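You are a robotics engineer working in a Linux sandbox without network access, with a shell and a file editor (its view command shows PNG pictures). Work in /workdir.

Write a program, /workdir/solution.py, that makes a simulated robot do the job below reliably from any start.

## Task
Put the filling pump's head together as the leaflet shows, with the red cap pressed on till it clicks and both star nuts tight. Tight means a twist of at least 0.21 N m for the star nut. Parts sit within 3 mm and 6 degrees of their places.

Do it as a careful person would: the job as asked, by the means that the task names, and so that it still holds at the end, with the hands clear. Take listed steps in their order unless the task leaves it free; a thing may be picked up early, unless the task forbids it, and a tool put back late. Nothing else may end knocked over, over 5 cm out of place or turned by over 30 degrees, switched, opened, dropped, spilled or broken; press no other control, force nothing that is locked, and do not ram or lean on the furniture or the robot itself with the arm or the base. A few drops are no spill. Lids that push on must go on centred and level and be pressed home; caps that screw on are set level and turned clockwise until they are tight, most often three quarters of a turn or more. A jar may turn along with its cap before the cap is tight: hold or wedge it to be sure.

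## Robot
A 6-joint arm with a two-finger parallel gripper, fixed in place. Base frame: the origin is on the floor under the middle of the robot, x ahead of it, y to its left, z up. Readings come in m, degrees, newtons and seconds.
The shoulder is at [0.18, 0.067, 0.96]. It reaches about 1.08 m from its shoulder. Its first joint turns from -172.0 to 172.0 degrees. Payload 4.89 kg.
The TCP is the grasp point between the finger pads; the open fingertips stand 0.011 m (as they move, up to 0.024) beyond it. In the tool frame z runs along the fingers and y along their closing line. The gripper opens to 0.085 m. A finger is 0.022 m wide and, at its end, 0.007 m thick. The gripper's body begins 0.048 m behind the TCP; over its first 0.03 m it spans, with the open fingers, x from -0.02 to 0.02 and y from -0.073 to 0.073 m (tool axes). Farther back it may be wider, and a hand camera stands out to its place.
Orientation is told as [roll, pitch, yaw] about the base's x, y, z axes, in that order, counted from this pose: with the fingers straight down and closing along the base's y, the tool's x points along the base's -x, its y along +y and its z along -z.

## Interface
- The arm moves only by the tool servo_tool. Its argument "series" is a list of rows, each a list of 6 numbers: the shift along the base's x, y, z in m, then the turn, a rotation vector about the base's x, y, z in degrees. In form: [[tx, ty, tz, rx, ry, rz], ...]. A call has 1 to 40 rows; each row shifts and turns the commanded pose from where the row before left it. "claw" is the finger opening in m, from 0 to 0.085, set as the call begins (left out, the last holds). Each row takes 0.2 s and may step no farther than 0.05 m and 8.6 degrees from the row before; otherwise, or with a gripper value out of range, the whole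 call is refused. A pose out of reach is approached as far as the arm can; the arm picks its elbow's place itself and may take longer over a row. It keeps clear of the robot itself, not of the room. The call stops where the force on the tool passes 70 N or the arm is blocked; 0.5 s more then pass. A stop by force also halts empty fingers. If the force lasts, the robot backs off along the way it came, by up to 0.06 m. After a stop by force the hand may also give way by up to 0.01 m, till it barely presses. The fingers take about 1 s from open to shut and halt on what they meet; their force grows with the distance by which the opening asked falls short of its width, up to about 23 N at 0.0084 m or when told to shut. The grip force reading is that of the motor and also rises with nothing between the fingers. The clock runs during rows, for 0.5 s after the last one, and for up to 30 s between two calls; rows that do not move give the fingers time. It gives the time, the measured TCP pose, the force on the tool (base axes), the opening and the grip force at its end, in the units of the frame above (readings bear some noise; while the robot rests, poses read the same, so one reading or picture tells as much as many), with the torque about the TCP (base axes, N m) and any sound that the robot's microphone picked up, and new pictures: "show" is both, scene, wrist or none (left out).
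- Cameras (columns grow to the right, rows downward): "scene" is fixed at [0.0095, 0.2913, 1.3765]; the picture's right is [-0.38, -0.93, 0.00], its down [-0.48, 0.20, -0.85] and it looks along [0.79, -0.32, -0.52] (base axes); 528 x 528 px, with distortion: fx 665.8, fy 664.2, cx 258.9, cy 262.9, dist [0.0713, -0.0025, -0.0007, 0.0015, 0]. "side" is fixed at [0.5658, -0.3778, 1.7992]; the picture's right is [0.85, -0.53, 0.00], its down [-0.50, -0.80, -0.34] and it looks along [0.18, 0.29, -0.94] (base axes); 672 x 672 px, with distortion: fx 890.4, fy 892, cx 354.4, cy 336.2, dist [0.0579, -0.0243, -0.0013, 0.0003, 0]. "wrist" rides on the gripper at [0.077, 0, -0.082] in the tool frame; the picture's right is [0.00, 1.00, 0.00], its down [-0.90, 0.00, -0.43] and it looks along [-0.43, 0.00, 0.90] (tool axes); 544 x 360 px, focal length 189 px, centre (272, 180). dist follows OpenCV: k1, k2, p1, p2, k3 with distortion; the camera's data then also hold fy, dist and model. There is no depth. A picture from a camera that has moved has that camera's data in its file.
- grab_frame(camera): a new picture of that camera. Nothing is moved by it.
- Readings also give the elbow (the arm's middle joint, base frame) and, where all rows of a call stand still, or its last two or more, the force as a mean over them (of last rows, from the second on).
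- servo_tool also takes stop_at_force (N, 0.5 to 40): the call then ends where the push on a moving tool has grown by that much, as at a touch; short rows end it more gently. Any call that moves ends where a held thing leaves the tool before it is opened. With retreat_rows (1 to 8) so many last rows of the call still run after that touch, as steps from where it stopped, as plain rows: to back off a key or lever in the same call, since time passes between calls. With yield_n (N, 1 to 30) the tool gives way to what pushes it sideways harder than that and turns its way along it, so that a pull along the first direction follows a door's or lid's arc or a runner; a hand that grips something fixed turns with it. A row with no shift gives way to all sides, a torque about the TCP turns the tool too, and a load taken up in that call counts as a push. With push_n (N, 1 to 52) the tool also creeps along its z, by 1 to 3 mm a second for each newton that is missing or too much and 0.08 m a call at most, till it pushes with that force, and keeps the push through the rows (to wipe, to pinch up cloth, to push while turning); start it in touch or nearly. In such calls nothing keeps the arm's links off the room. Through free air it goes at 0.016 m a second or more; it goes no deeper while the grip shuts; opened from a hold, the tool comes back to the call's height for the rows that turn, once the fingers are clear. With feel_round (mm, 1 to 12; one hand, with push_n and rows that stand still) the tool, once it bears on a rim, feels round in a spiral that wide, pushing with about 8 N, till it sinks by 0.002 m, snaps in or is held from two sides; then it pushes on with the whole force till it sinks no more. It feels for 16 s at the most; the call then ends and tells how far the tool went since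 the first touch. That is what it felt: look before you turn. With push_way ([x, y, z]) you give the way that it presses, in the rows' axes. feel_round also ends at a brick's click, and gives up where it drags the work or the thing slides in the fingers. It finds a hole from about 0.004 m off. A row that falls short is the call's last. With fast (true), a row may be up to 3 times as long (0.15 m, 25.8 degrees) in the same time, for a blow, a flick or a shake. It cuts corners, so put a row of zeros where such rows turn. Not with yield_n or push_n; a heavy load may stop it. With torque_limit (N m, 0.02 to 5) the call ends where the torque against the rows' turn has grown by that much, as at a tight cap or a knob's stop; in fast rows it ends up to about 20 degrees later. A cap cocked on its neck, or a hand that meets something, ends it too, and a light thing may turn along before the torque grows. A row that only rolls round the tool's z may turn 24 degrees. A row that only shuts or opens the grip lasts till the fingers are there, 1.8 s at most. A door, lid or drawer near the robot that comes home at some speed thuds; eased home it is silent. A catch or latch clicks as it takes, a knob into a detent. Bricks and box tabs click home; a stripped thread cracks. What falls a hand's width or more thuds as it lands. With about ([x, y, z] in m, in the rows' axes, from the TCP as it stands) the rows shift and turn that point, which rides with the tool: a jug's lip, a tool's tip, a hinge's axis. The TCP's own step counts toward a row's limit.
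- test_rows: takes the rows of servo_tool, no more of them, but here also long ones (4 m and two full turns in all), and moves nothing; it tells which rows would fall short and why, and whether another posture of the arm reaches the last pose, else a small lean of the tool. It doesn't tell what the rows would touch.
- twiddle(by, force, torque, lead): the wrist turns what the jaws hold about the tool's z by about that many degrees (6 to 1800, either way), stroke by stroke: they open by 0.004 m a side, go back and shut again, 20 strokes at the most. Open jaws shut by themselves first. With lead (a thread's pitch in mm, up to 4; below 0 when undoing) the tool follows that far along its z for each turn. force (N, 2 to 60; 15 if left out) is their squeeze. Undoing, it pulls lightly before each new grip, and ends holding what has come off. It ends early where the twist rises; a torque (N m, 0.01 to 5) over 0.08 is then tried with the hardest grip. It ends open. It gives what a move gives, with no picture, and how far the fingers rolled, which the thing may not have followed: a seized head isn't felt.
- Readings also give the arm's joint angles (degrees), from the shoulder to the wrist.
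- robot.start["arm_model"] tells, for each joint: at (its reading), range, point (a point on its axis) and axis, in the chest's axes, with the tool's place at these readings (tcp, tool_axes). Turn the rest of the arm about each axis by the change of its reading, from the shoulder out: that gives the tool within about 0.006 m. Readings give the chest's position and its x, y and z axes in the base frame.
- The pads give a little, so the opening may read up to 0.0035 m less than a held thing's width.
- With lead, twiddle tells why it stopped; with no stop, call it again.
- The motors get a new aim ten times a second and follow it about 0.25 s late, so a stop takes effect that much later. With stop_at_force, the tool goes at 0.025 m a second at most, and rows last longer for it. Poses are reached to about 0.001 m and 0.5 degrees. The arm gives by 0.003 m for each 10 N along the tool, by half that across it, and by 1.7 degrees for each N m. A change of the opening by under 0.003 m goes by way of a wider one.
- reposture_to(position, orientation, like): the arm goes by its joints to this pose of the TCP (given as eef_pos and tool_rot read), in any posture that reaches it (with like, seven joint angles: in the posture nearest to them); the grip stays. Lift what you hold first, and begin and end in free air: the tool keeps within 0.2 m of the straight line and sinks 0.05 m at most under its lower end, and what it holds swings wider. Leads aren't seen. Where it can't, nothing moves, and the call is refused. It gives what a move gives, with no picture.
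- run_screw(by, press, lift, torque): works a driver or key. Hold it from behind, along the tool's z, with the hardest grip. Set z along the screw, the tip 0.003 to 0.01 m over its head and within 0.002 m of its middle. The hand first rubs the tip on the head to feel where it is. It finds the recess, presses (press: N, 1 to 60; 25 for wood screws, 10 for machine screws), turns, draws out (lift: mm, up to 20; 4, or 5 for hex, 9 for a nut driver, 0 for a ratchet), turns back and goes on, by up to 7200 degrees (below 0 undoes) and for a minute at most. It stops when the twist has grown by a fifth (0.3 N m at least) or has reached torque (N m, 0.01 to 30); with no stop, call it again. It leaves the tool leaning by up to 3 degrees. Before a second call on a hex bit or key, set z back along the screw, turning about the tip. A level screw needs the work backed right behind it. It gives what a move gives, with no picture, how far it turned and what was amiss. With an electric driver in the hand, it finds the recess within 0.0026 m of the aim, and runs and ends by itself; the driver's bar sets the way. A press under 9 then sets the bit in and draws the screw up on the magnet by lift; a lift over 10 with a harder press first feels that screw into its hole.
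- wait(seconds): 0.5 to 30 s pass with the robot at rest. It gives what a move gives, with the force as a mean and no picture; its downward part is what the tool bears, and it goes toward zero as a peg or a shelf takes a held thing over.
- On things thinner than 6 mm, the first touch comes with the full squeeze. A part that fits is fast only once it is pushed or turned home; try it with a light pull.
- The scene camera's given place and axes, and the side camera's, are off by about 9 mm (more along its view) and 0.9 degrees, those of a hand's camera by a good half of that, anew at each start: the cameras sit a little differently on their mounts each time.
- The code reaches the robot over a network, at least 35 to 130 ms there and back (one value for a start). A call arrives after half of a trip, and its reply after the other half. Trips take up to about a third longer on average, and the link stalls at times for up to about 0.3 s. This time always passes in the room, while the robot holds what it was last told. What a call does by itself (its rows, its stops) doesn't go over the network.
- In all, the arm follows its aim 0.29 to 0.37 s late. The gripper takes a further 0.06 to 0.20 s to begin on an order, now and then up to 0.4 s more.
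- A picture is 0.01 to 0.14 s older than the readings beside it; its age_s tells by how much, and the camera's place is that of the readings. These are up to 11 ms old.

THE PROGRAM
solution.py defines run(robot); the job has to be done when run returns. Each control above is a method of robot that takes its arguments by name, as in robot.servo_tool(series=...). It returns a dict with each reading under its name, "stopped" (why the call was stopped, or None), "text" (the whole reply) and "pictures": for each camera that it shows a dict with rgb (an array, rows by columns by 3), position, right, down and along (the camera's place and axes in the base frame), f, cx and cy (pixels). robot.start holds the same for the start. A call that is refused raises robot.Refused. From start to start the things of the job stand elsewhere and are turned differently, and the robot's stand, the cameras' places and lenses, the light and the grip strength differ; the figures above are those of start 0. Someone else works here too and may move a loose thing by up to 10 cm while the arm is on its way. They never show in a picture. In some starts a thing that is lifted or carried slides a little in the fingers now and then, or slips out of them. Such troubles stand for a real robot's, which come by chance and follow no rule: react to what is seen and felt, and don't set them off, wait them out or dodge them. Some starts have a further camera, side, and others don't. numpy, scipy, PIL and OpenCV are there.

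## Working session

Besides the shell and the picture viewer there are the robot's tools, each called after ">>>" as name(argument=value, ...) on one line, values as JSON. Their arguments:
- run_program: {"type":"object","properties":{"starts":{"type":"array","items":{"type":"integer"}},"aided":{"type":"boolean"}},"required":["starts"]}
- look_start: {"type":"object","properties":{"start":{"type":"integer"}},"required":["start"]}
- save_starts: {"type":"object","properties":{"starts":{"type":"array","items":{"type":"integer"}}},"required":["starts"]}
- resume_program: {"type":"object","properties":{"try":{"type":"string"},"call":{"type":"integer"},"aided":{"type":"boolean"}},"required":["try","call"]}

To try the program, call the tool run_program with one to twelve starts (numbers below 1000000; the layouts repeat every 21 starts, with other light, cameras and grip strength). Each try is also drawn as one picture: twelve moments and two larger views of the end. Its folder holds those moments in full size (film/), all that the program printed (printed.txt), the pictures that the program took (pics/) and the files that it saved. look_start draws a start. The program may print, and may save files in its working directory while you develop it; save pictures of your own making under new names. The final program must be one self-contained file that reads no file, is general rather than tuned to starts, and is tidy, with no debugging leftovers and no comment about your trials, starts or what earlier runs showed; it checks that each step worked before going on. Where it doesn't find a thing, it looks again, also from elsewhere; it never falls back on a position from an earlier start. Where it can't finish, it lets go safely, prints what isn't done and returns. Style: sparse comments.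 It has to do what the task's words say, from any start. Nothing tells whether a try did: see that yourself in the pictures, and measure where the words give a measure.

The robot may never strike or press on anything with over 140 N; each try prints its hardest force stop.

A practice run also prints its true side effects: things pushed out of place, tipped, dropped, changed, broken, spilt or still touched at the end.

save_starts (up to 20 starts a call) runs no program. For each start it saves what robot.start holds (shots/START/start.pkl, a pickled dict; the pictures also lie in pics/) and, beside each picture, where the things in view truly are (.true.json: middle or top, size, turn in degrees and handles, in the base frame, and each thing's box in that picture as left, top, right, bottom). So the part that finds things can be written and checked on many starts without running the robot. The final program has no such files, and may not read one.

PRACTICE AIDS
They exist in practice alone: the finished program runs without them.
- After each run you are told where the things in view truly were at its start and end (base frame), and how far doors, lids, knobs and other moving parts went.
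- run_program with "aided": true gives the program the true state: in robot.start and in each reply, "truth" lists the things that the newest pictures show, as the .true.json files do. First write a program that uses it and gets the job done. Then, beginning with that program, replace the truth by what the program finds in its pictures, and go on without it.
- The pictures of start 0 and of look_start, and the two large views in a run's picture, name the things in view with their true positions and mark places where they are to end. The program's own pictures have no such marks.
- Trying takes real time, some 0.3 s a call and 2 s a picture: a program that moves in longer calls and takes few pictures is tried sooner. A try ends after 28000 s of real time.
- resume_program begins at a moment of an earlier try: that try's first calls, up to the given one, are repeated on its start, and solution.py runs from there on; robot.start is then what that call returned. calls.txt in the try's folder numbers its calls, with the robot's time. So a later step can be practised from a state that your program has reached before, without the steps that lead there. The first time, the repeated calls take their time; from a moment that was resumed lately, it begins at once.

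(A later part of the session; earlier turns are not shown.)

```bash
cd /workdir && cat src/1_geom.py src/3_arm.py
```

```text
"""Assembles the filling pump's head in the leaflet's order.

The hand camera is calibrated on the kit itself. Parts are found by fitting their
edge models to its pictures: on the bench, in the fingers and once they are seated.
"""
from functools import lru_cache

import cv2
import numpy as np
from scipy.spatial.transform import Rotation

MM = 1e-3
UP = np.array([0.0, 0.0, 1.0])


class Trouble(Exception):
    """The job cannot go on."""


class Setback(Exception):
    """Something went amiss that another attempt may mend."""


# ---------------------------------------------------------------- poses

def pose(at=(0, 0, 0), yaw=0.0, pitch=0.0, roll=0.0):
    T = np.eye(4)
    T[:3, :3] = Rotation.from_euler('ZYX', [yaw, pitch, roll], degrees=True).as_matrix()
    T[:3, 3] = at
    return T


def shifted(T, by):
    T = T.copy()
    T[:3, 3] += by
    return T


def apply(T, points):
    return np.asarray(points) @ T[:3, :3].T + T[:3, 3]


inv = np.linalg.inv


def norm(v):
    return np.linalg.norm(v, axis=-1)


def unit(v):
    return v / (norm(v)[..., None] + 1e-12)


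def wrap(angle, period=360.0):
    return (angle + period / 2) % period - period / 2


def heading(T):
    """Turn about the vertical, read from the y axis so that a pitch does not change it."""
    return np.degrees(np.arctan2(-T[0, 1], T[1, 1]))


def lean(T):
    return np.degrees(np.arccos(np.clip(T[2, 2], -1, 1)))


def turn_between(A, B):
    return Rotation.from_matrix(B[:3, :3] @ A[:3, :3].T).as_rotvec(degrees=True)


FINGERS_DOWN = np.diag([-1.0, 1.0, -1.0, 1.0])


def tool_pose(at, yaw, tilt=0.0):
    """Fingers down; a positive tilt swings the tips away from the camera's side."""
    return pose(at, yaw, -tilt) @ FINGERS_DOWN


# ---------------------------------------------------------------- shapes of the kit (mm)

def circle(radius, x=0.0, y=0.0):
    n = int(np.clip(radius * 3, 16, 64))
    a = np.arange(n) * 2 * np.pi / n
    r = radius / np.cos(np.pi / n) ** 0.67
    return np.c_[x + r * np.cos(a), y + r * np.sin(a)]


def polygon(corners, step=2.5):
    corners = np.array(corners, float)
    return np.vstack([np.linspace(a, b, max(1, round(norm(b - a) / step)), endpoint=False)
                      for a, b in zip(corners, np.roll(corners, -1, 0))])


def box(x, y, cut=0.0, step=2.5):
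    half = [(x, cut - y), (x, y - cut), (x - cut, y), (cut - x, y)] if cut else [(x, -y), (x, y)]
    return polygon(half + [(-a, -b) for a, b in half], step)


BRIGHT = np.full(3, 1 / 3)
DARK = -BRIGHT
WARM = np.array([2.0, 0.3, -2.0])


class Prism:
    """An upright extrusion.

    The picture's colour, weighted by `signal`, falls across its outline from inside to outside;
    without a signal, any change of brightness counts.
    `edges` tells what is looked for: t and b the skylines of top and bottom, v those of the
    wall, T and B the whole rim of the top or bottom face.
    """
    CELL, BORDER = 0.5 * MM, 12 * MM

    def __init__(self, outline, z0, z1, signal=None, edges='', rounding=0.0, solid=True, weight=1.0):
        self.outline = outline * MM
        self.z0, self.z1, self.rounding = z0 * MM, z1 * MM, rounding * MM
        self.signal, self.either = (BRIGHT, True) if signal is None else (np.array(signal), False)
        self.edges, self.solid, self.weight = edges, solid, weight
        after = np.roll(self.outline, -1, 0)
        self.mid = (self.outline + after) / 2
        self.tangent = unit(after - self.outline)
        self.normal = np.c_[self.tangent[:, 1], -self.tangent[:, 0]]
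        self.centre = (self.outline.min(0) + self.outline.max(0)) / 2
        self.radius = norm(self.outline - self.centre).max()
        if solid:
            self.low = self.outline.min(0) - self.BORDER
            size = np.ceil((np.ptp(self.outline, axis=0) + 2 * self.BORDER) / self.CELL).astype(int)
            inside = np.zeros(size[::-1], np.uint8)
            cv2.fillPoly(inside, [np.round((self.outline - self.low) / self.CELL * 16).astype(np.int32)], 1, shift=4)
            self.field = self.CELL * (cv2.distanceTransform(1 - inside, cv2.DIST_L2, 5)
                                      - cv2.distanceTransform(inside, cv2.DIST_L2, 5) + inside)

    def flat_distance(self, xy):
        cell = (xy - self.low) / self.CELL
        near = np.clip(cell, 0, np.array(self.field.shape[::-1]) - 1)
        i = np.round(near).astype(int)
        return self.field[i[..., 1], i[..., 0]] + norm(cell - near) * self.CELL

    def distance(self, points):
        side = self.flat_distance(points[..., :2])
        end = np.maximum(self.z0 - points[..., 2], points[..., 2] - self.z1)
        return np.where((side > 0) & (end > 0), np.hypot(side, end), np.maximum(side, end))

    def hides(self, points, eye, margin):
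        ray = eye - points
        rise = np.where(abs(ray[:, 2]) < 1e-6, 1e-6, ray[:, 2])
        ends = np.sort((np.array([self.z0, self.z1]) - points[:, 2:]) / rise[:, None], axis=1)
        run = (ray[:, :2] ** 2).sum(1) + 1e-9
        nearest = ((self.centre - points[:, :2]) * ray[:, :2]).sum(1) / run
        span = (self.radius + MM) / np.sqrt(run)
        t0 = np.maximum(np.maximum(ends[:, 0], nearest - span), 1.5 * MM / norm(ray))
        t1 = np.minimum(np.minimum(ends[:, 1], nearest + span), 1.0)
        hit = np.nonzero(t1 > t0)[0]
        hidden = np.zeros(len(points), bool)
        t = t0[hit, None] + (t1 - t0)[hit, None] * np.linspace(0, 1, 9)
        hidden[hit] = (self.flat_distance(points[hit, None, :2] + t[..., None] * ray[hit, None, :2]) < margin).any(1)
        return hidden

    def visible_edges(self, eye):
        """Rows of point, tangent and outward direction for the edges that show from `eye`."""
        rows = [np.zeros((0, 9))]
        away = ((self.mid - eye[:2]) * self.normal).sum(1)
        for z, up, skyline, rim in ((self.z1, 1, 't', 'T'), (self.z0, -1, 'b', 'B')):
            above = up * (eye[2] - z)
            if rim in self.edges and above > 0:
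                use = np.ones(len(away), bool)
            elif skyline in self.edges:
                use = away * np.sign(above) > 0.03 * abs(above)
            else:
                continue
            slope = np.arctan2(abs(above), abs(away[use]))
            inward, sunk = self.rounding * (1 - np.sin(slope)), self.rounding * (1 - np.cos(slope))
            zero = np.zeros(use.sum())
            out = np.c_[self.normal[use], zero] if above > 0 else np.c_[zero, zero, zero + up]
            rows.append(np.c_[self.mid[use] - self.normal[use] * inward[:, None], z - up * sunk,
                              self.tangent[use], zero, out])
        if 'v' in self.edges:
            heights = np.linspace(self.z0, self.z1, 2 + max(2, int((self.z1 - self.z0) / (2 * MM))))[1:-1]
            for i in np.nonzero((away > 0) != np.roll(away > 0, 1))[0]:
                out = self.normal[i] + self.normal[i - 1]
                rows.append(np.array([[*self.outline[i], z, 0, 0, 1, *out, 0] for z in heights]))
        return np.vstack(rows)


class Kind:
    """One sort of thing. Its origin is in its underside; `symmetry` is the turn that leaves it as it was."""

    def __init__(self, name, prisms, symmetry, count=1, hue=None):
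        self.name, self.prisms, self.symmetry, self.count, self.hue = name, prisms, symmetry, count, hue
        self.solids = [p for p in prisms if p.solid]
        self.hull = np.vstack([np.c_[p.outline, np.full(len(p.outline), z)]
                               for p in self.solids for z in (p.z0, p.z1)])
        self.middle = (self.hull.min(0) + self.hull.max(0)) / 2
        self.radius = norm(self.hull - self.middle).max()
        self.height = self.hull[:, 2].max()

    def distance(self, points):
        return np.min([p.distance(points) for p in self.solids], axis=0)


def hole(radius, x, y, z0, z1, signal):
    return Prism(circle(radius, x, y), z0, z1, -np.array(signal), 'TB', solid=False)


PLATE, SQUARE_TOP, DOWEL_TOP, SHAFT_TOP, THREAD_END, STUD_TOP = 62.0, 73.0, 78.0, 110.0, 122.0, 142.0
STUDS = [(-56.0, 17.0), (56.0, -17.0)]
PINS = [(21.0, 0.0), (0.0, 21.0), (-21.0, 0.0), (0.0, -21.0)]
ROTOR_BASE, PIN_TOP = 9.8, 38.0


def shoe_outline():
    a = np.linspace(1, -1, 24, endpoint=False) * np.arccos(30 / 40)
    arc = np.c_[40 * np.cos(a) - 56, 40 * np.sin(a)]
    rim = polygon([arc[0] * (1, -1), (-26, -29), (9.5, -29), (12, -26.5), (12, 26.5), (9.5, 29), (-26, 29), arc[0]])
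    return np.vstack([rim[:np.argmin(norm(rim - arc[0]))], arc])


def star_outline():
    a = np.arange(48) * np.pi / 24
    return (14.3 + 1.5 * np.cos(6 * a))[:, None] * np.c_[np.cos(a), np.sin(a)]


DRIVE = Kind('pump drive', [
    Prism(box(85, 60, 2, 4), 0, 60, BRIGHT, 't', rounding=6, weight=0.3),
    Prism(box(78, 46), 59, PLATE),
    Prism(box(5, 5, step=1.5), PLATE, SQUARE_TOP, DARK, 'bv'),
    Prism(circle(3.95), SQUARE_TOP, SHAFT_TOP, DARK, 'v'),
    *[Prism(circle(3.9, x, y), PLATE, THREAD_END, DARK, 'bv') for x, y in STUDS],
    *[Prism(circle(3.9, x, y), THREAD_END, STUD_TOP, DARK, 'v', weight=0.3) for x, y in STUDS],
    *[Prism(circle(3.95, x, -y), PLATE, DOWEL_TOP, DARK, 'bv') for x, y in STUDS]], 180)
ROTOR = Kind('rotor', [
    Prism(circle(28.9), 0, ROTOR_BASE, DARK, 'tbv'),
    *[Prism(circle(2.9, x, y), ROTOR_BASE, PIN_TOP, None, 'tv', rounding=1, weight=0.7) for x, y in PINS]], 90)
ROLLER = Kind('roller', [
    Prism(circle(8.95), 0, 20, None, 'TB', weight=0.7), Prism(circle(8.95), 0, 20, None, 'tbv', solid=False, weight=0.3),
    hole(3.5, 0, 0, 0, 20, BRIGHT)], 0, count=4)
DISC = Kind('rotor disc', [
    Prism(circle(28.9), 0, 8.8, (-1, 0, .3), 'tbv'), hole(4.65, 0, 0, 0, 8.8, (0, .2, .8)),
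    *[hole(3.7, x, y, 0, 8.8, (0, .2, .8)) for x, y in PINS]], 90, hue=(200, 235))
CAP = Kind('red cap', [Prism(circle(10.9), 0, 13.3, (.3, -.5, -.5), 'tbv', rounding=1.5)], 0, hue=(-15, 13))
SHOE = Kind('track shoe', [
    Prism(shoe_outline(), 0, 56, (-1, .3, 0), 'tbv'),
    *[hole(4.6, 0, y, 0, 56, (0, .6, .4)) for y in (-17, 17)]], 360, count=2, hue=(150, 185))
GUARD = Kind('guard', [
    Prism(box(72, 28.9, 5), 0, 9.7, (.3, 0, -1), 'tbv'), hole(15.8, 0, 0, 0, 9.7, (.8, .2, 0)),
    *[hole(4.65, x, s * y, 0, 9.7, (.8, .2, 0)) for x, y in STUDS for s in (-1, 1)]], 180, hue=(14, 37))
NUT = Kind('star nut', [
    Prism(star_outline(), 5.5, 16.8, (.58, .21, -.79), 'tb'), Prism(circle(8), 0, 5.5),
    hole(4.3, 0, 0, 0, 16.8, (.6, .4, 0))], 60, count=2, hue=(38, 64))
LEAFLET = Kind('leaflet', [
    Prism(box(210, 153, step=14), -1, 0, WARM, 'T', solid=False), Prism(box(213, 158, step=40), -80, -0.6)], 360)
LEAFLET_STANCE = pose((0, 0, 0.1325), roll=60)
PARTS = [ROTOR, ROLLER, DISC, CAP, SHOE, GUARD, NUT]


class Thing:
    def __init__(self, kind, T):
        self.kind, self.T, self.score = kind, T, 0.0

    @property
    def middle(self):
        return apply(self.T, self.kind.middle)

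    def distance(self, points):
        return self.kind.distance(apply(inv(self.T), points))

    def copy(self):
        return Thing(self.kind, self.T.copy())


# ---------------------------------------------------------------- shape of the hand

def tip_reach(opening):
    """How far the fingertips stand beyond the TCP."""
    return np.sqrt(0.0571 ** 2 - (opening / 2 - 0.0049) ** 2) - 0.0325


def finger_boxes(opening):
    h, tip = opening / 2, tip_reach(opening)
    right = [((-0.011, h, tip - 0.0375), (0.011, h + 0.0075, tip)),
             ((-0.011, h + 0.007, tip - 0.0375), (0.011, h + 0.014, tip - 0.017)),
             ((-0.0135, h + 0.002, tip - 0.062), (0.0135, h + 0.03, tip - 0.036)),
             ((-0.02, min(h, 0.012), -0.09), (0.02, max(h + 0.031, 0.066), -0.048)),
             ((-0.02, h + 0.002, -0.05), (0.02, h + 0.024, tip - 0.044))]
    return right + [((a[0], -b[1], a[2]), (b[0], -a[1], b[2])) for a, b in right]


BODY_BOXES = [((-0.02, -0.03, -0.08), (0.02, 0.03, -0.05)), ((-0.04, -0.04, -0.2), (0.04, 0.04, -0.078)),
              ((-0.06, -0.022, -0.14), (-0.04, 0.022, -0.082)), ((0.04, -0.008, -0.13), (0.07, 0.008, -0.1)),
              ((0.06, -0.018, -0.118), (0.106, 0.018, -0.074))]


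def box_skin(low, high, step):
    axes = [np.linspace(a, b, max(2, int(np.ceil((b - a) / step)) + 1)) for a, b in zip(low, high)]
    grid = np.stack(np.meshgrid(*axes), -1).reshape(-1, 3)
    return grid[(np.isclose(grid, low) | np.isclose(grid, high)).any(1)]


@lru_cache(None)
def hand_points(opening):
    """Points on the hand's skin, in the tool frame, each with the extra room that it needs."""
    boxes = finger_boxes(opening)
    pads = np.vstack([box_skin(*b, 0.004) for b in boxes[0::5]])
    rest = np.vstack([box_skin(*b, 0.009) for i, b in enumerate(boxes + BODY_BOXES) if i not in (0, 5)])
    return np.vstack([pads, rest]), np.r_[np.zeros(len(pads)), np.full(len(rest), 0.002)]


# ---------------------------------------------------------------- arm

STILL = [0.0] * 6


class Arm:
    def __init__(self, robot):
        self.robot = robot
        model, chest = robot.start['arm_model'], np.array(robot.start['chest position'])
        point, across = np.array(model['point']) + chest, np.array(model['axis'][1])
        tcp, along = np.array(model['tcp']) + chest, np.array(model['tool_axes'])[2]

        def in_plane(a, b):
            return norm(np.cross(a - b, across))

        self.shoulder = np.r_[point[0, :2], point[1, 2]]
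        self.side_step = (point[5] - point[0]) @ across
        self.hand_length = (tcp - point[5]) @ along
        self.wrist_step = in_plane(tcp - along * self.hand_length, point[4])
        self.stretch = in_plane(point[3], point[1]) + in_plane(point[4], point[3])
        self.roll_limit = model['range'][-1][1] - 10
        self.heard, self.claw, self.bias = '', robot.start['grip_width'], np.zeros(3)
        self.note(robot.start)
        self.camera = inv(self.T) @ View(robot.start['pictures']['wrist']).T

    def note(self, reply):
        self.reply = reply
        roll, pitch, yaw = reply['tool_rot']
        self.T = pose(self.bias + reply['eef_pos'], yaw, pitch, roll) @ FINGERS_DOWN
        self.force = np.array(reply['contact_force'])
        self.torque = np.array(reply['wrist_torque'])
        self.opening = reply['grip_width']
        self.heard += ' ' + str(reply.get('heard') or '')
        return reply

    def agree_with(self, views):
        """Takes out the steady level offset between the tool's readings and the camera's."""
        terms = np.vstack([np.c_[np.eye(3)[:, :2], v.tool[:3, :3]] for v in views])
        gaps = np.concatenate([(v.given - v.tool)[:3, 3] for v in views])
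        self.bias[:2] += np.clip(np.linalg.lstsq(terms, gaps, rcond=None)[0][:2], -2 * MM, 2 * MM)
        self.note(self.reply)

    @property
    def at(self):
        return self.T[:3, 3].copy()

    def posture(self, T):
        """Spare reach, base turn, wrist roll and points along the wrist and forearm for a pose of the tool."""
        along = T[:3, 2]
        centre = T[:3, 3] - self.hand_length * along
        offset = centre - self.shoulder
        base = np.arctan2(offset[1], offset[0]) - np.arcsin(min(1, self.side_step / norm(offset[:2])))
        across = np.array([-np.sin(base), np.cos(base), 0])
        ahead = unit(np.cross(along, across))
        bend = centre - self.wrist_step * ahead
        forearm = bend - self.side_step * across
        roll = np.arctan2(np.cross(ahead, -T[:3, 0]) @ along, -ahead @ T[:3, 0])
        links = np.vstack([np.linspace(centre, bend, 4), np.linspace(bend, forearm, 5)[1:],
                           np.linspace(forearm, self.shoulder, 16)[1:6]])
        return self.stretch - norm(forearm - self.shoulder), np.degrees(base), np.degrees(roll), links

    def reaches(self, T, spare=0.008):
        room, _, roll, _ = self.posture(T)
        return room > spare and abs(roll) < self.roll_limit

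    def azimuth(self, at):
        """The yaw at which the wrist is unrolled over a point."""
        return self.posture(tool_pose(np.r_[at[:2], self.shoulder[2]], 0))[1]

    def within_reach(self, T):
        inward = unit(np.r_[(self.shoulder - T[:3, 3])[:2], 0])
        for _ in range(200):
            if self.posture(T)[0] > 0.005:
                break
            T = shifted(T, 0.003 * inward)
        return T

    def line(self, start, goal, step=0.035, turn=8.0):
        """Poses along a straight line; the wrist rolls the way that keeps it within its range."""
        yaws = []
        for T in (start, goal):
            _, base, roll, _ = self.posture(T)
            yaws.append(base - roll + wrap(heading(T) - base + roll))
        first, last = (pose(yaw=-y) @ T for y, T in zip(yaws, (start, goal)))
        swing, shift = turn_between(first, last), goal[:3, 3] - start[:3, 3]
        n = max(1, int(np.ceil(max(norm(shift) / step, (abs(yaws[1] - yaws[0]) + norm(swing)) / turn))))
        poses = []
        for t in np.arange(1, n + 1) / n:
            T = pose(start[:3, 3] + t * shift, yaws[0] + t * (yaws[1] - yaws[0]))
            T[:3, :3] = T[:3, :3] @ Rotation.from_rotvec(t * swing, degrees=True).as_matrix() @ first[:3, :3]
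            poses.append(T)
        return poses

    def servo(self, rows, **options):
        if 'claw' in options:
            self.claw = options['claw'] = float(np.clip(options['claw'], 0, 0.085))
        return self.note(self.robot.servo_tool(series=[[float(v) for v in row] for row in rows], **options))

    def follow(self, poses, **options):
        """Runs through the poses; tells whether nothing stopped the arm."""
        chain = [self.T] + list(poses)
        rows = [np.r_[b[:3, 3] - a[:3, 3], turn_between(a, b)] for a, b in zip(chain, chain[1:])] + [STILL]
        for i in range(0, len(rows), 40):
            if self.servo(rows[i:i + 40], **options)['stopped']:
                return False
        return True

    def move(self, *goals, step=0.03, **options):
        poses = [self.T]
        for goal in goals:
            poses += self.line(poses[-1], goal, step)
        return self.follow(poses[1:], **options)

    def rise(self, by, **options):
        return self.move(self.within_reach(shifted(self.T, by * UP)), step=0.015, **options)

    def settle(self, goal, within=0.6 * MM):
        """Goes to a pose nearby and takes out what the joints' friction leaves of the way."""
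        for share in (1, 0.8, 0.6, 0.6):
            error, turn = goal[:3, 3] - self.at, turn_between(self.T, goal)
            if norm(error[:2]) < within and abs(error[2]) < 1.5 * within and norm(turn) < 0.7:
                break
            count = int(max(norm(error) / 0.01, norm(turn) / 4)) + 1
            if self.servo([np.r_[error, turn * (norm(turn) > 0.4)] * share / count] * count + [STILL])['stopped']:
                return False
        return True

    def grip(self, opening):
        self.servo([STILL] * 3, claw=opening)

    def picture(self, camera='wrist'):
        return self.robot.grab_frame(camera=camera)['pictures'][camera]
```

```bash
cd /workdir && cat src/2_vision.py
```

```text
# ---------------------------------------------------------------- pictures

def rigid(twist):
    T = np.eye(4)
    T[:3, :3] = Rotation.from_rotvec(twist[3:6]).as_matrix()
    T[:3, 3] = twist[:3]
    return T


class Lens:
    """How the hand camera differs from its data: shift, turn, focal length and centre."""
    SPREAD = np.r_[[4 * MM] * 3, [0.008] * 3, 0.3, 0.5, 0.5]

    def __init__(self):
        self.error = np.zeros(9)
        self.mount = np.eye(4)

    def adjust(self, step):
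        self.error = self.error + step
        self.mount = rigid(self.error)


class View:
    def __init__(self, picture, lens=None, tool=None, opening=0.085):
        self.lens, self.tool, self.opening = lens or Lens(), tool, opening
        self.rgb = np.ascontiguousarray(picture['rgb'], np.uint8)
        self.colour = self.rgb.astype(np.float32) / 255
        self.size = np.array(self.rgb.shape[1::-1])
        self.given = pose(picture['position'])
        self.given[:3, :3] = Rotation.from_matrix(np.c_[picture['right'], picture['down'], picture['along']]).as_matrix()
        self.given_f, self.given_centre = picture['f'], np.array([picture['cx'], picture['cy']]) - 0.5
        self.mask_fingers()

    @property
    def T(self):
        return self.given @ self.lens.mount

    @property
    def eye(self):
        return self.T[:3, 3]

    @property
    def f(self):
        return self.given_f + self.lens.error[6]

    @property
    def centre(self):
        return self.given_centre + self.lens.error[7:9]

    def local(self, points):
        T = self.T
        return (np.asarray(points) - T[:3, 3]) @ T[:3, :3]

    def project(self, points):
        q = self.local(points)
        return self.centre + self.f * q[..., :2] / np.maximum(q[..., 2:], 1e-3)

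    def on_level(self, pixels, z):
        flat = (np.asarray(pixels, float) - self.centre) / self.f
        ray = np.concatenate([flat, np.ones_like(flat[..., :1])], -1) @ self.T[:3, :3].T
        return self.eye + ray * (z - self.eye[2]) / np.minimum(ray[..., 2:], -1e-3)

    def mask_fingers(self):
        self.blocked = np.ones(self.rgb.shape[:2], np.uint8)
        self.blocked[3:-3, 3:-3] = 0
        if self.tool is not None:
            for low, high in finger_boxes(self.opening) + BODY_BOXES[:1]:
                corners = self.project(apply(self.tool, box_skin(low, high, 1.0)))
                hull = cv2.convexHull(np.clip(corners, -5000, 5000).round().astype(np.int32))
                cv2.fillConvexPoly(self.blocked, hull, 1)
            self.blocked = cv2.dilate(self.blocked, np.ones((3, 3), np.uint8))

    def shows(self, points):
        i = np.clip(self.project(points), 0, self.size - 1).round().astype(int)
        return self.blocked[i[..., 1], i[..., 0]] == 0

    def sample(self, pixels, image=None):
        pixels = np.clip(pixels, -10, 2000).astype(np.float32)
        image = self.colour if image is None else image
        return cv2.remap(image, pixels[..., 0], pixels[..., 1], cv2.INTER_CUBIC, borderMode=cv2.BORDER_REPLICATE)

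    def mask(self, kind):
        """The pixels that have the look of this kind of part."""
        hue, saturation, value = cv2.split(cv2.cvtColor(self.rgb, cv2.COLOR_RGB2HSV_FULL).astype(np.float32))
        if kind.hue:
            low, high = kind.hue
            fits = abs(wrap(hue * 360 / 256 - (low + high) / 2)) <= (high - low) / 2
            fits &= (saturation > (125 if low < 38 else 100)) & (value > 45)
        else:
            around = cv2.medianBlur(value.astype(np.uint8), 81 if kind is ROTOR else 31)
            fits = (value < 0.6 * around if kind is ROTOR else value > 1.09 * around + 2) & (saturation < 90)
        return cv2.morphologyEx((fits & (self.blocked == 0)).astype(np.uint8), cv2.MORPH_CLOSE, np.ones((3, 3)))

    def spots(self, kind):
        """The pixels of each patch that has the look of this kind of part, largest first."""
        count, labels, stats, _ = cv2.connectedComponentsWithStats(self.mask(kind))
        spots = []
        for i in 1 + np.argsort(-stats[1:, 4]):
            x, y, width, height, area = stats[i]
            if area >= 10:
                spots.append(np.argwhere(labels[y:y + height, x:x + width] == i)[:, ::-1] + (x, y))
        return spots


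class Sight:
    """A thing's edges as one view should show them."""

    def __init__(self, view, thing, others=()):
        self.view, self.thing = view, thing
        eye = apply(inv(thing.T), view.eye)
        rows, traits = [], []
        for prism in thing.kind.prisms:
            found = prism.visible_edges(eye)
            for solid in thing.kind.solids:
                if solid is not prism:
                    found = found[~solid.hides(found[:, :3], eye, 0.0)]
            rows.append(found)
            traits.append(np.tile([*prism.signal, prism.weight, prism.either], (len(found), 1)))
        rows = np.vstack(rows)
        points = apply(thing.T, rows[:, :3])
        seen = view.shows(points)
        ray = view.eye - thing.middle
        for other in others:
            t = np.clip((other.middle - thing.middle) @ ray / (ray @ ray), 0, 1)
            if other is not thing and norm(thing.middle + t * ray - other.middle) < other.kind.radius + thing.kind.radius:
                back = inv(other.T)
                for solid in other.kind.solids:
                    seen &= ~solid.hides(apply(back, points), apply(back, view.eye), 0.3 * MM)
        self.share = seen.mean() if len(seen) else 0.0
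        self.points, traits = rows[seen, :3], np.vstack(traits)[seen]
        self.signal, self.weight, self.either = traits[:, :3], traits[:, 3], traits[:, 4] > 0
        self.pixels = view.project(points[seen])
        along, out = (view.project(apply(thing.T, self.points + 1e-4 * rows[seen, i:i + 3])) - self.pixels for i in (3, 6))
        self.normals = unit(np.c_[along[:, 1], -along[:, 0]])
        self.normals *= np.where((self.normals * out).sum(1) < 0, -1, 1)[:, None]
        self.found, self.strength = self.pixels, np.zeros(len(self.pixels))

    def measure(self, reach):
        """Finds each edge within `reach` pixels along its normal."""
        if len(self.pixels):
            steps = np.arange(-round(reach * 4) - 3, round(reach * 4) + 4) / 4
            profile = self.view.sample(self.pixels[:, None] + self.normals[:, None] * steps[:, None])
            fall = ((profile[:, :-6] - profile[:, 6:]) * self.signal[:, None]).sum(2)
            fall = np.where(self.either[:, None], abs(fall), fall) / (profile.mean((1, 2))[:, None] + 0.15)
            steps, rows = steps[3:-3], np.arange(len(fall))
            best = (fall * np.exp(-0.5 * (steps / reach) ** 2)).argmax(1)
            for _ in range(2):
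                best = np.clip(best, 1, len(steps) - 2)
                a, b, c = (fall[rows, best + i] for i in (-1, 0, 1))
                peak, best = best, best + np.where(b >= np.maximum(a, c), 0, np.where(c > a, 1, -1))
            offset = steps[peak] + 0.25 * np.clip((a - c) / (2 * (a - 2 * b + c) - 1e-9), -1, 1)
            self.found = self.pixels + self.normals * offset[:, None]
            self.strength = np.clip((b - 0.015) / 0.09, 0, 1) * (best == peak)
        return self

    def residuals(self):
        return ((self.view.project(apply(self.thing.T, self.points)) - self.found) * self.normals).sum(1)

    def jacobians(self, pivot):
        """Residuals against a shift and turn of the thing (base axes), and against the lens error."""
        points = apply(self.thing.T, self.points)
        q = self.view.local(points)
        radial = (self.normals * q[:, :2]).sum(1) / q[:, 2]
        g = np.c_[self.normals, -radial] * (self.view.f / q[:, 2:])
        world = g @ self.view.T[:3, :3].T
        return np.c_[world, np.cross(points - pivot, world)], np.c_[-g, np.cross(g, q), radial, self.normals]

    def trust(self, residuals, scale):
        return self.weight * self.strength / (1 + (residuals / scale) ** 2)

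    def support(self):
        return (self.weight * self.strength * np.exp(-(self.residuals() / 0.8) ** 2)).sum()

    def best_shift(self, reach):
        """The pixel shift at which the edges match best, and how well they do."""
        if len(self.pixels) < 8:
            return 0.0, np.zeros(2)
        keep = np.arange(0, len(self.pixels), 1 + len(self.pixels) // 160)
        low = np.floor(self.pixels.min(0)).astype(int) - reach - 3
        width, height = np.ceil(self.pixels.max(0)).astype(int) + reach + 4 - low
        patch = cv2.getRectSubPix(self.view.rgb, (int(width), int(height)),
                                  (low[0] + (width - 1) / 2, low[1] + (height - 1) / 2)).astype(np.float32) / 255
        patch = cv2.GaussianBlur(patch, (0, 0), 0.7)
        level = cv2.blur(patch.mean(2), (5, 5))[..., None] + 0.15
        down, right = (g / level for g in np.gradient(patch, axis=(0, 1)))
        total = np.zeros((2 * reach + 1, 2 * reach + 1))
        for i in keep:
            x, y = (self.pixels[i] - low).round().astype(int)
            window = np.s_[y - reach:y + reach + 1, x - reach:x + reach + 1]
            fall = -(right[window] * self.normals[i, 0] + down[window] * self.normals[i, 1]) @ self.signal[i]
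            total += self.weight[i] * np.clip((abs(fall) if self.either[i] else fall) / 0.08, -0.3, 1)
        y, x = np.unravel_index(total.argmax(), total.shape)
        return total.max() / self.weight[keep].sum(), np.array([x, y]) - reach


# ---------------------------------------------------------------- fitting

LEVEL = np.r_[20 * MM, 20 * MM, 0.02 * MM, 1e-4, 1e-4, 1.0]
EDGE_NOISE = 0.6


def nudge(thing, step, pivot):
    thing.T = pose(pivot) @ rigid(step) @ pose(-pivot) @ thing.T


def rate(views, thing, others=()):
    """The share of the thing's edges that the views bear out."""
    sights = [s.measure(1.5) for s in (Sight(v, thing, others) for v in views) if s.share > 0.25]
    return sum(s.support() for s in sights) / max(sum(s.weight.sum() for s in sights), 10)


def fit(views, thing, others=(), spread=LEVEL, axes=np.eye(3), reaches=(3, 2, 1.5), riders=()):
    """Moves the thing, and its riders with it, onto their edges.

    `spread` is how far its middle may shift along and turn about `axes`.
    """
    frame = np.kron(np.eye(2), axes)
    prior = frame @ np.diag(np.asarray(spread) ** -2.0) @ frame.T
    moved, group = np.zeros(6), [thing, *riders]
    for reach in reaches:
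        sights = [Sight(v, t, others).measure(reach) for v in views for t in group]
        for _ in range(4):
            H, b, pivot = prior.copy(), prior @ moved, thing.middle
            for s in sights:
                r, J = s.residuals(), s.jacobians(pivot)[0]
                w = s.trust(r, 0.25 * reach) / EDGE_NOISE ** 2
                H += J.T @ (J * w[:, None])
                b += J.T @ (w * r)
            step = -np.linalg.solve(H, b)
            for t in group:
                nudge(t, step, pivot)
            moved += step
    thing.score = rate(views, thing, others)
    return thing


def turned(T, kind, angle):
    """The pose turned about the vertical through the thing's middle."""
    middle = apply(T, kind.middle)
    return pose(middle, angle) @ pose(-middle) @ T


def search(view, kind, T, others=(), radius=8 * MM, angles=None):
    """The best match of a thing near a pose, shifted level and turned about the vertical."""
    if angles is None:
        count = int(np.ceil(kind.symmetry / min(12, 0.25 / kind.radius)))
        angles = np.arange(count) * kind.symmetry / count if count else [0.0]
    middle = apply(T, kind.middle)
    reach = int(np.clip(radius * view.f / norm(view.eye - middle), 3, 30))
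    trials = []
    for angle in angles:
        thing = Thing(kind, turned(T, kind, angle))
        score, shift = Sight(view, thing, others).best_shift(reach)
        thing.T = shifted(thing.T, view.on_level(view.project(middle) + shift, middle[2]) - middle)
        trials.append((score, thing))
    trials.sort(key=lambda trial: -trial[0])
    return max((fit([view], thing, others) for _, thing in trials[:2]), key=lambda thing: thing.score)


def calibrate(views, things, lens):
    """Adjusts the lens, the things' places and the bench's height together; returns the rise of the bench."""
    rise = 0.0
    for reach in (0, 3, 2, 1.5, 1.5):
        sights = []
        for view in views:
            for i, thing in enumerate(things):
                if norm(view.eye - thing.middle) > 0.36 or Sight(view, thing, things).share < 0.5:
                    continue
                others = [t for t in things if t is not thing]
                seen = thing if reach else search(view, thing.kind, thing.T, others, 14 * MM, [0.0])
                sight = Sight(view, seen, others).measure(reach or 2)
                sight.thing = thing
                if reach or seen.score > 0.4:
                    sights.append((i, sight))
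        for scale in ([0.25 * reach] * 3 if reach else [8, 4, 2, 1, 0.5]):
            size = 10 + 3 * len(things)
            H = np.diag(np.r_[Lens.SPREAD, 0.02, [0.02, 0.02, 0.5] * len(things)] ** -2.0)
            b = H @ np.r_[lens.error, np.zeros(size - 9)]
            for i, sight in sights:
                r, (own, camera) = sight.residuals(), sight.jacobians(sight.thing.middle)
                J, w = np.c_[camera, own[:, [2, 0, 1, 5]]], sight.trust(r, scale) / EDGE_NOISE ** 2
                index = np.r_[0:10, 10 + 3 * i:13 + 3 * i]
                H[np.ix_(index, index)] += J.T @ (J * w[:, None])
                b[index] += J.T @ (w * r)
            step = -np.linalg.solve(H, b)
            lens.adjust(step[:9])
            rise += step[9]
            for thing, (x, y, turn) in zip(things, step[10:].reshape(-1, 3)):
                nudge(thing, np.array([x, y, step[9], 0, 0, turn]), thing.middle)
        for view in views:
            view.mask_fingers()
    return rise


# ---------------------------------------------------------------- finding things

def scan(views, kind, stance, signals, cell, count=6):
    """Likely places of a large thing: where every signal falls across its first outline."""
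    prism = kind.prisms[0]
    every = slice(None, None, len(prism.mid) // 44)
    rim = np.c_[prism.mid[every], np.full(len(prism.mid[every]), prism.z1)]
    out = np.c_[prism.normal[every], np.zeros(len(rim))] * 1.7 * cell
    pairs = np.stack([apply(stance, rim - out), apply(stance, rim + out)], 1)
    levels = np.round(pairs[..., 2].mean(1), 2)
    pad, n = int(np.ceil((norm(pairs[..., :2]).max()) / cell)) + 1, int(0.9 / cell)
    origin = np.mean([v.eye[:2] for v in views], axis=0) - cell * n / 2
    grid = origin + cell * np.stack(np.meshgrid(*[np.arange(-pad, n + pad)] * 2), -1)
    yaws = np.arange(0, kind.symmetry, np.degrees(1.5 * cell / prism.radius))
    total = np.zeros((len(yaws), n, n), np.float32)
    for view in views:
        images = [np.where(view.blocked, np.nan, cv2.GaussianBlur(np.log(view.colour + 0.15) @ signal, (0, 0), 1.0))
                  for signal in signals]
        for level in np.unique(levels):
            z = pairs[levels == level, :, 2].mean()
            pixels = view.project(np.dstack([grid, np.full(grid.shape[:2], z)]))
            flat = np.array([view.sample(pixels, image.astype(np.float32)) for image in images]) / 0.08
            for sums, yaw in zip(total, yaws):
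                for ends in pad + np.round(apply(pose(yaw=yaw), pairs[levels == level])[..., :2] / cell).astype(int):
                    inside, outside = (flat[:, y:y + n, x:x + n] for x, y in ends)
                    sums += np.clip(cv2.patchNaNs((inside - outside).min(0)), -0.3, 1)
    best, which, places = total.max(0), total.argmax(0), []
    for _ in range(count):
        y, x = np.unravel_index(best.argmax(), best.shape)
        places.append(pose([*(origin + cell * np.array([x, y])), 0], yaws[which[y, x]]) @ stance)
        cv2.circle(best, (int(x), int(y)), int(0.02 / cell), -1, -1)
    return places


def find_large(views, kind, stance, signals, cell, others=()):
    found = []
    for T in scan(views, kind, stance, signals, cell):
        view = max(views, key=lambda v: Sight(v, Thing(kind, T), others).share)
        found.append(fit(views, search(view, kind, T, others, 4 * cell, (-3, 0, 3)), others, reaches=(5, 3, 2, 1.5)))
    return max(found, key=lambda thing: thing.score)


def hidden(view, point, things):
    return any(solid.hides(apply(inv(t.T), point[None]), apply(inv(t.T), view.eye), 0.0)[0]
               for t in things for solid in t.kind.solids)


def find_parts(views, kind, level, known, stances=(np.eye(4),)):
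    """Parts of this kind that rest on the level and are not known yet, best first."""
    found = []
    for view in views:
        for spot in view.spots(kind):
            for stance in stances:
                middle = apply(stance, kind.middle)
                at = view.on_level((spot.min(0) + spot.max(0)) / 2, level + middle[2])
                size = np.ptp(spot, axis=0).max() * view.local(at)[2] / view.f / (2 * kind.radius)
                if not 0.35 < size < 1.9 or norm(at - view.eye) > 0.62 or hidden(view, at, known):
                    continue
                if any(norm(t.middle - at) < kind.radius for t in found + list(known) if t.kind is kind):
                    continue
                thing = search(view, kind, shifted(stance, at - middle), known, 0.004 + 0.2 * kind.radius)
                if thing.score > 0.35 and fit(views, thing, known).score > 0.35:
                    found.append(thing)
    return sorted(found, key=lambda thing: -thing.score)


def find_guard(views, level):
    """The guard, on a bench whose height is only guessed: its size in the picture tells how far off it is."""
    found = []
    for view in views:
        for spot in view.spots(GUARD)[:12]:
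            corners = view.on_level(cv2.convexHull(spot)[:, 0], level)[:, :2].astype(np.float32)
            middle, sides, angle = cv2.minAreaRect(corners)
            if 1.9 < max(sides) / (min(sides) + 1e-9) < 2.9 and 0.08 < max(sides) < 0.26:
                top = view.eye + (np.r_[middle, level] - view.eye) * 0.146 / max(sides)
                T = pose(top - GUARD.height * UP, angle + 90 * (sides[1] > sides[0]))
                guard = fit([view], Thing(GUARD, T), spread=[0.02, 0.02, 0.02, 1e-4, 1e-4, 1])
                nearby = search(max(views, key=lambda v: (v is not view) * Sight(v, guard).share), GUARD, guard.T,
                                radius=0.015, angles=[0])
                guard.score = (guard.score + nearby.score) / 2
                found.append(guard)
    return max(found, key=lambda thing: thing.score, default=None)
```

```bash
cd /workdir && cat src/4_plan.py dev/hooks.py dev/lib.py
```

```text
# ---------------------------------------------------------------- grips and seats

class Pinch:
    """Two opposite places on a part that the pads may press, along the y axis of `frame`."""

    def __init__(self, frame, width, span, depth, cost):
        self.frame, self.width, self.span, self.depth, self.cost = frame, width * MM, span * MM, depth * MM, cost * MM

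    def hold(self, tilt=0.0, back=0.0, aside=0.0):
        """The tool's pose on the part, and how long a line the pads then press."""
        turn, tip = tool_pose((0, 0, 0), 0, tilt), self.depth - back
        tool = turn @ pose((aside, 0, tip - tip_reach(self.width)))
        line = np.linspace(-self.span, self.span, 41)[:, None] * turn[2, :3]
        pressed = (abs(line[:, 0] - aside) < 0.010) & (line[:, 2] < tip) & (line[:, 2] > tip - 0.036)
        return self.frame @ tool, 2 * self.span * pressed.mean()


def pinches(at, yaws, width, span, depth, cost=0, roll=0):
    return [Pinch(pose(np.array(at) * MM, roll=roll) @ pose(yaw=yaw), width, span, depth, cost) for yaw in yaws]


AROUND = range(0, 360, 10)
PINCHES = {
    ROTOR: pinches((0, 0, 4.9), AROUND, 58, 4.9, 3.5),
    ROLLER: pinches((0, 0, 10), AROUND, 18, 10, 5),
    DISC: pinches((0, 0, 4.4), AROUND, 58, 4.4, 3.1),
    CAP: pinches((0, 0, 6.6), AROUND, 22, 6.6, 4.6),
    SHOE: pinches((-4, 0, 28), (0, 180), 58, 28, 2) + pinches((-4, 0, 42), (0, 180), 58, 14, 2, 2),
    GUARD: sum((pinches((0, y, 4.8), (0, 180), 17.4, 4.8, 3.4, 3) for y in (-20.3, 20.3)),
               pinches((0, 0, 4.8), (0, 180), 58, 4.8, 3.4)),
    NUT: pinches((0, 0, 11.2), range(0, 360, 60), 27.5, 5.6, 7)}


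class Seat:
    """Where a part belongs on the drive or the rotor.

    It meets its peg `entry` mm above the seat, and what sets its turn about `pivot` at `catch`.
    """

    def __init__(self, name, kind, base, at, entry, catch=None, yaw=0, pivot=(0, 0, 0)):
        self.name, self.kind, self.base, self.T = name, kind, base, pose(np.array(at) * MM, yaw)
        self.entry, self.catch, self.pivot = entry * MM, catch and catch * MM, np.array(pivot) * MM


DISC_SEAT, CAP_SEAT, GUARD_SEAT, NUT_SEAT = ROTOR_BASE + 20, 101.3, PLATE + 56, PLATE + 66
SEATS = [
    Seat('the rotor', ROTOR, DRIVE, (0, 0, PLATE), SHAFT_TOP - PLATE, SQUARE_TOP - PLATE),
    *[Seat(f'roller {i + 1}', ROLLER, ROTOR, (x, y, ROTOR_BASE), PIN_TOP - ROTOR_BASE) for i, (x, y) in enumerate(PINS)],
    Seat('the disc', DISC, ROTOR, (0, 0, DISC_SEAT), SHAFT_TOP - PLATE - DISC_SEAT, PIN_TOP - DISC_SEAT),
    Seat('the red cap', CAP, DRIVE, (0, 0, CAP_SEAT), SHAFT_TOP - CAP_SEAT),
    *[Seat(f'shoe {i + 1}', SHOE, DRIVE, (x, 0, PLATE), STUD_TOP - PLATE, DOWEL_TOP - PLATE, 180 * (x < 0), (0, -17, 0))
      for i, (x, _) in enumerate(STUDS)],
    Seat('the guard', GUARD, DRIVE, (0, 0, GUARD_SEAT), STUD_TOP - GUARD_SEAT),
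    *[Seat(f'star nut {i + 1}', NUT, DRIVE, (x, y, NUT_SEAT), STUD_TOP - NUT_SEAT) for i, (x, y) in enumerate(STUDS)]]


class Plan:
    """How to take a part and where to set it: `hold` is the tool's pose in the part's frame."""

    def __init__(self, part, hold, width, opening, turn=None, spot=None):
        self.part, self.hold, self.width, self.opening, self.turn, self.spot = part, hold, width, opening, turn, spot


RELEASE = 5 * MM


class Bench:
    """What stands on the bench, and the room that it leaves the arm."""

    def __init__(self, arm):
        self.arm, self.level, self.area = arm, None, None
        self.drive = self.leaflet = None
        self.loose, self.seated = [], []

    @property
    def things(self):
        return [t for t in (self.drive, self.leaflet) if t] + self.seated + self.loose

    def place_of(self, seat):
        return next(t for t in [self.drive] + self.seated if t.kind is seat.base).T @ seat.T

    def room(self, points, extra=0.0, skip=None):
        """The least distance, up to 3 cm, from the points to the things."""
        extra, least = np.broadcast_to(extra, len(points)), 0.03
        for thing in self.things:
            near = norm(points - thing.middle) - extra < thing.kind.radius + least
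            if thing is not skip and near.any():
                least = min(least, (thing.distance(points[near]) - extra[near]).min() - 4 * MM * (thing is self.leaflet))
        return least

    def clearance(self, T, opening, skip=None, load=None):
        """The room around the arm, the hand and its load (points in the tool frame)."""
        points, extra = hand_points(round(opening, 3))
        links = self.arm.posture(T)[3]
        points, extra = np.vstack([apply(T, points), links]), np.r_[extra, np.full(len(links), 0.06)]
        if load is not None:
            points, extra = np.vstack([points, apply(T, load)]), np.r_[extra, np.full(len(load), 1e-6)]
        return min(self.room(points, extra, skip), (points[:, 2] - extra)[extra > 0].min() - self.level)

    def route(self, goal, opening, load=None, floor=0.0, margin=0.015):
        """Poses that lead to the goal, over whatever stands in the way and no lower than `floor`."""
        arm = self.arm
        stations = [arm.T] + arm.line(arm.T, goal, 0.025)
        lowest = max(floor, min(arm.at[2], goal[2, 3]))

        def at_height(T, z):
            return arm.within_reach(shifted(T, (z - T[2, 3]) * UP))

        needed = []
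        for T in stations:
            z = lowest
            while self.clearance(at_height(T, z), opening, load=load) < margin and z < self.level + 0.36:
                z += 0.008
            needed.append(z)
        needed[0], needed[-1] = max(needed[0], arm.at[2]), max(needed[-1], goal[2, 3])
        poses = [arm.T]
        for i, T in enumerate(stations):
            z = min(max(needed[:i + 2]), max(needed[max(i - 1, 0):]))
            poses += arm.line(poses[-1], at_height(T, z))
            if i in (0, len(stations) - 1):
                poses.append(poses[-1])
        return poses[1:] + arm.line(poses[-1], goal, 0.02)

    def viewpoint(self, point, swing=0, distance=0.2):
        """A pose from which the hand camera sees the point well."""
        arm = self.arm
        ray = unit(arm.camera[:3, 2] - 0.2 * arm.camera[:3, 1])
        for further in np.arange(0, 0.3, 0.04):
            for tilt in (-10, 10, 30):
                for yaw in sorted(range(-150, 151, 30), key=lambda y: abs(y - swing))[:3 + 2 * (further > 0.1)]:
                    T = tool_pose(point, arm.azimuth(point) + yaw, tilt)
                    T = T @ pose(-arm.camera[:3, 3] - (distance + further) * ray)
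                    if arm.reaches(T) and self.clearance(T, arm.claw) > 0.025:
                        return T
        return arm.within_reach(tool_pose(np.r_[point[:2], self.level + 0.34], arm.azimuth(point)))

    def pick_room(self, part, hold, width, pose_of_part=None):
        """The room left when a part is taken or set down like this, and the opening to come with."""
        T = (part.T if pose_of_part is None else pose_of_part) @ hold
        if not (self.arm.reaches(T) and self.arm.reaches(shifted(T, 0.08 * UP), 0.005)):
            return -1.0, width
        best = (-1.0, width)
        for play in (12 * MM, 6 * MM):
            room = self.clearance(T, width + play, part) - (12 * MM - play)
            best = max(best, (room if play > 6 * MM else min(room + 5 * MM, 3 * MM), width + play))
            if best[0] > 3 * MM:
                break
        return best

    def direct_plan(self, part, seat):
        """The best grip that serves both to take the part and to seat it."""
        kind, place, arm, plans, seat_rooms = part.kind, self.place_of(seat), self.arm, [], {}
        if lean(part.T) > 40:
            return None
        step = kind.symmetry or 10
        for aside in (0, -3 * MM, 3 * MM) if kind is ROLLER else (0,):
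            for pinch in PINCHES[kind]:
                hold = pinch.hold(aside=aside)[0]
                options = []
                for turn in range(0, 360, step):
                    T = place @ pose(yaw=turn) @ hold
                    key = tuple(np.round(pose(yaw=turn) @ hold, 4).ravel() + 0.0)
                    if key not in seat_rooms:
                        room = self.clearance(T, pinch.width + RELEASE, part) if arm.reaches(T) else -1
                        roll = abs(arm.posture(T)[2])
                        seat_rooms[key] = min(room, 6 * MM) - 4e-6 * roll - 3e-5 * max(0, roll - 110) * (kind is NUT)
                    options.append((seat_rooms[key], turn))
                seat_room, turn = max(options)
                if seat_room > 0.5 * MM and self.above_bench(part.T @ hold, pinch.width):
                    room, opening = self.pick_room(part, hold, pinch.width)
                    merit = min(room, 10 * MM) / 2 + seat_room - 4e-6 * abs(arm.posture(part.T @ hold)[2]) - abs(aside) / 10 - pinch.cost
                    if room > 2 * MM:
                        plans.append((merit, Plan(part, hold, pinch.width, opening, turn)))
        return max(plans, key=lambda plan: plan[0])[1] if plans else None

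    def above_bench(self, T, width):
        tips = [(x, y * (width / 2 + 0.007), tip_reach(width)) for x in (-0.011, 0.011) for y in (-1, 1)]
        return apply(T, tips)[:, 2].min() > self.level + 0.8 * MM

    def free_spots(self, part):
        """Free places within easy reach, in the area where the kit lay; the nearest come first."""
        low, high = self.area.min(0), self.area.max(0)
        spots = []
        for x in np.arange(low[0], high[0], 0.015):
            for y in np.arange(low[1], high[1], 0.015):
                at = np.array([x, y, self.level])
                if cv2.pointPolygonTest(self.area, (float(x), float(y)), False) < 0:
                    continue
                if self.arm.posture(tool_pose(at + 0.12 * UP, 0))[0] < 0.03:
                    continue
                gap = min(t.distance(at[None] + 0.005 * UP)[0] for t in self.things if t is not part) - part.kind.radius
                if gap > 0.012:
                    spots.append((norm(at - part.middle) + 0.5 * norm(at - self.drive.middle) - 8 * min(gap, 0.06), at))
        chosen = []
        for _, at in sorted(spots, key=lambda spot: spot[0]):
            if all(norm(at - other) > 0.04 for other in chosen):
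                chosen.append(at)
        return chosen[:6]

    def slanted_holds(self, part, stance):
        """Grips at a slant that keep the fingers off the bench, as the part lies and in the new stance."""
        rest, holds = shifted(stance, self.level * UP), []
        for pinch in PINCHES[part.kind]:
            for tilt in range(-180, 180, 8):
                along = (pinch.frame @ tool_pose((0, 0, 0), 0, tilt))[:3, 2]
                slants = [np.degrees(np.arccos(np.clip(-T[2, :3] @ along, -1, 1))) for T in (part.T, rest)]
                if max(slants) > 62:
                    continue
                options = []
                for aside in (0, -4 * MM, 4 * MM, -7 * MM, 7 * MM):
                    for back in np.arange(0, 14 * MM, MM):
                        hold, bite = pinch.hold(tilt, back, aside)
                        if all(self.above_bench(T @ hold, pinch.width) for T in (part.T, rest)):
                            options.append((min(bite, 10 * MM) - abs(aside) / 4, hold))
                            break
                bite, hold = max(options, key=lambda option: option[0], default=(0, None))
                if bite > 2.5 * MM:
                    holds.append((bite - 1e-4 * max(slants) - pinch.cost, hold, pinch.width))
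        return sorted(holds, key=lambda hold: -hold[0])

    def staging_plan(self, part, seat):
        """A way to bring a part to where it can be taken from straight above."""
        spots, plans = self.free_spots(part), []
        for stance in [np.eye(4)]:
            for merit, hold, width in self.slanted_holds(part, stance):
                room, opening = self.pick_room(part, hold, width)
                if room > 1.5 * MM:
                    plans.append((merit + min(room, 10 * MM), stance, hold, width, opening))
                if len(plans) >= 12:
                    break
        for _, stance, hold, width, opening in sorted(plans, key=lambda plan: -plan[0]):
            own = heading(part.T @ hold) - heading(stance @ hold)
            for at in spots:
                for yaw in sorted(range(-180, 180, 30), key=abs):
                    spot = pose(at, own + yaw) @ shifted(stance, -apply(stance, part.kind.middle) * (1, 1, 0))
                    if self.pick_room(part, hold, width, spot)[0] > 8 * MM and self.takeable(part, spot):
                        return Plan(part, hold, width, opening, spot=spot)
        return None

    def takeable(self, part, T):
        return lean(T) > 40 or any(self.pick_room(part, p.hold()[0], p.width, T)[0] > 6 * MM for p in PINCHES[part.kind])


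import pickle as _pk, time as _tm
np.set_printoptions(suppress=True, linewidth=250, precision=2)
_NAMES = {'pump drive': DRIVE, 'pump rotor': ROTOR, 'pump roller': ROLLER, 'rotor disc': DISC, 'retaining cap': CAP, 'track shoe': SHOE, 'rotor guard': GUARD, 'star nut': NUT}
_S = dict(log=None, out=[], truth=[], last={}, n=0)
def trace(*a):
    if _S['log'] is None: _S['log'] = open('log.txt', 'w')
    print('[%d|%d]' % (_S['n'], len(_S['out']) - 1), *a, file=_S['log'], flush=True)
def truth_of(name): return [(t['centre'], t['yaw'], t['tilt']) for t in _S['truth'] if t['name'] == name]
def _near(thing):
    c = [t for t in _S['truth'] if _NAMES.get(t['name']) is thing.kind]
    return min(c, key=lambda t: norm(t['centre'] - thing.middle)) if c else None
def error(thing):
    t = _near(thing)
    return '' if t is None else 'err %s %.0f tilt %d' % (((thing.middle - t['centre']) * 1000).round(1), wrap(heading(thing.T) - t['yaw'], thing.kind.symmetry or 1), t['tilt'])
def held_error(thing, arm):
    t = _near(thing)
    return '' if t is None else '%s tilt %d' % (((t['centre'] - thing.middle) @ arm.T[:3, :3] * 1000).round(1), t['tilt'])
class spy:
    def __init__(s, r): s.r = r; s.start = r.start; s.Refused = r.Refused; _S['last'] = r.start
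    def __getattr__(s, name):
        def call(**k):
            d = getattr(s.r, name)(**k); _S['n'] += 1
            if d.get('truth'): _S['truth'] = d['truth']
            if name == 'grab_frame':
                _S['out'].append((d['pictures'][k['camera']], {q: _S['last'].get(q) for q in ('eef_pos', 'tool_rot', 'grip_width', 't')}, d.get('truth')))
            else:
                _S['last'] = d
                if d.get('stopped') and 'changed by as much' not in d['stopped'] or d.get('heard'): trace('    !', name, d['t'], d.get('stopped'), d.get('heard'), d['eef_pos'], d['grip_width'], d['contact_force'])
            return d
        return call
def dump(job):
    b = job.bench
    _pk.dump(dict(pics=_S['out'], lens=job.eyes.lens.error, level=b.level, things=[(t.kind.name, t.T) for t in b.things], area=b.area), open('out.pkl', 'wb'))
    trace('END t', job.arm.reply['t'], 'cpu %.0f' % _tm.process_time(), 'left', [s.name for s in job.todo])
import pickle,glob,sys,time,json,os
exec(''.join(open(f).read() for f in sorted(glob.glob('/workdir/src/[1-9]*.py'))))
NAMES={'pump drive':DRIVE,'pump rotor':ROTOR,'pump roller':ROLLER,'rotor disc':DISC,'retaining cap':CAP,'track shoe':SHOE,'rotor guard':GUARD,'star nut':NUT}
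STARTS=(0,1,3,5,7,10,11,14,17,18,19,20)
def toolT(e):
    r,p,y=e['tool_rot']; return pose(e['eef_pos'],y,p,r)@FINGERS_DOWN
def truth_things(T):
    out=[]
    for t in T:
        if t['name'] in NAMES:
            P=pose([*t['centre'][:2],.74],t['yaw'])
            if t['name']=='track shoe': P=P@pose((.007,0,0))
            out.append(Thing(NAMES[t['name']],P))
    return out
def load(s):
    o,T=pickle.load(open(f'/workdir/runs/006_start{s}/out.pkl','rb')); lens=Lens()
    V=[View(p,lens,toolT(e),e['grip_width']) for _,p,e in o]
    for v,(t,_,e) in zip(V,o): v.tag=t; v.truth=e.get('truth')
    return V,T,lens
def draw(v,things,box=None,Z=2,mask=True):
    x,y,w,h=box or (0,0,*v.size); im=v.rgb.copy()
    im=cv2.resize(im[y:y+h,x:x+w],None,fx=Z,fy=Z,interpolation=cv2.INTER_CUBIC)
    if mask:
        m=cv2.resize(v.blocked[y:y+h,x:x+w],None,fx=Z,fy=Z,interpolation=cv2.INTER_NEAREST); im[cv2.morphologyEx(m,cv2.MORPH_GRADIENT,np.ones((2,2)))>0]=(0,255,255)
    for t in things:
        s=Sight(v,t,things).measure(1.5); ok=s.strength*np.exp(-(s.residuals()/.8)**2)>.4
        for a,o in zip(s.pixels,ok): cv2.circle(im,tuple(int(i) for i in ((a-[x,y]+.5)*Z-.5).round()),1,(255,0,255) if o else (0,255,0),-1)
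    return im
def save(rows,name='/workdir/v.png'):
    R=[np.hstack(r) for r in rows]; W=max(r.shape[1] for r in R)
    cv2.imwrite(name,np.vstack([np.pad(r,((0,0),(0,W-r.shape[1]),(0,0))) for r in R])[:,:,::-1])
np.set_printoptions(suppress=True,linewidth=200,precision=2)
KINDS={k.name:k for k in PARTS+[DRIVE,LEAFLET]}
def loadrun(r):
    D=pickle.load(open(glob.glob(f'/workdir/runs/{r}/out.pkl')[0],'rb')); lens=Lens(); lens.adjust(D['lens'])
    V=[View(p,lens,toolT(e),e['grip_width']) for p,e,_ in D['pics']]
    for v,(p,e,t) in zip(V,D['pics']): v.truth=t; v.t=e['t']; v.age=p.get('age_s')
    return V,[Thing(KINDS[n],T) for n,T in D['things']],D
def fakebench(r):
    V,th,D=loadrun(r); s=int(r.split('start')[1])
    class R: start=pickle.load(open(f'/workdir/shots/{s%21}/start.pkl','rb'))
    a=Arm(R); b=Bench(a); b.level=D['level']; b.area=D['area']
    for t in th:
        if t.kind is DRIVE: b.drive=t
        elif t.kind is LEAFLET: b.leaflet=t
        elif t.T[2,3]>b.level+.05: b.seated.append(t)
        else: b.loose.append(t)
    return V,a,b
```

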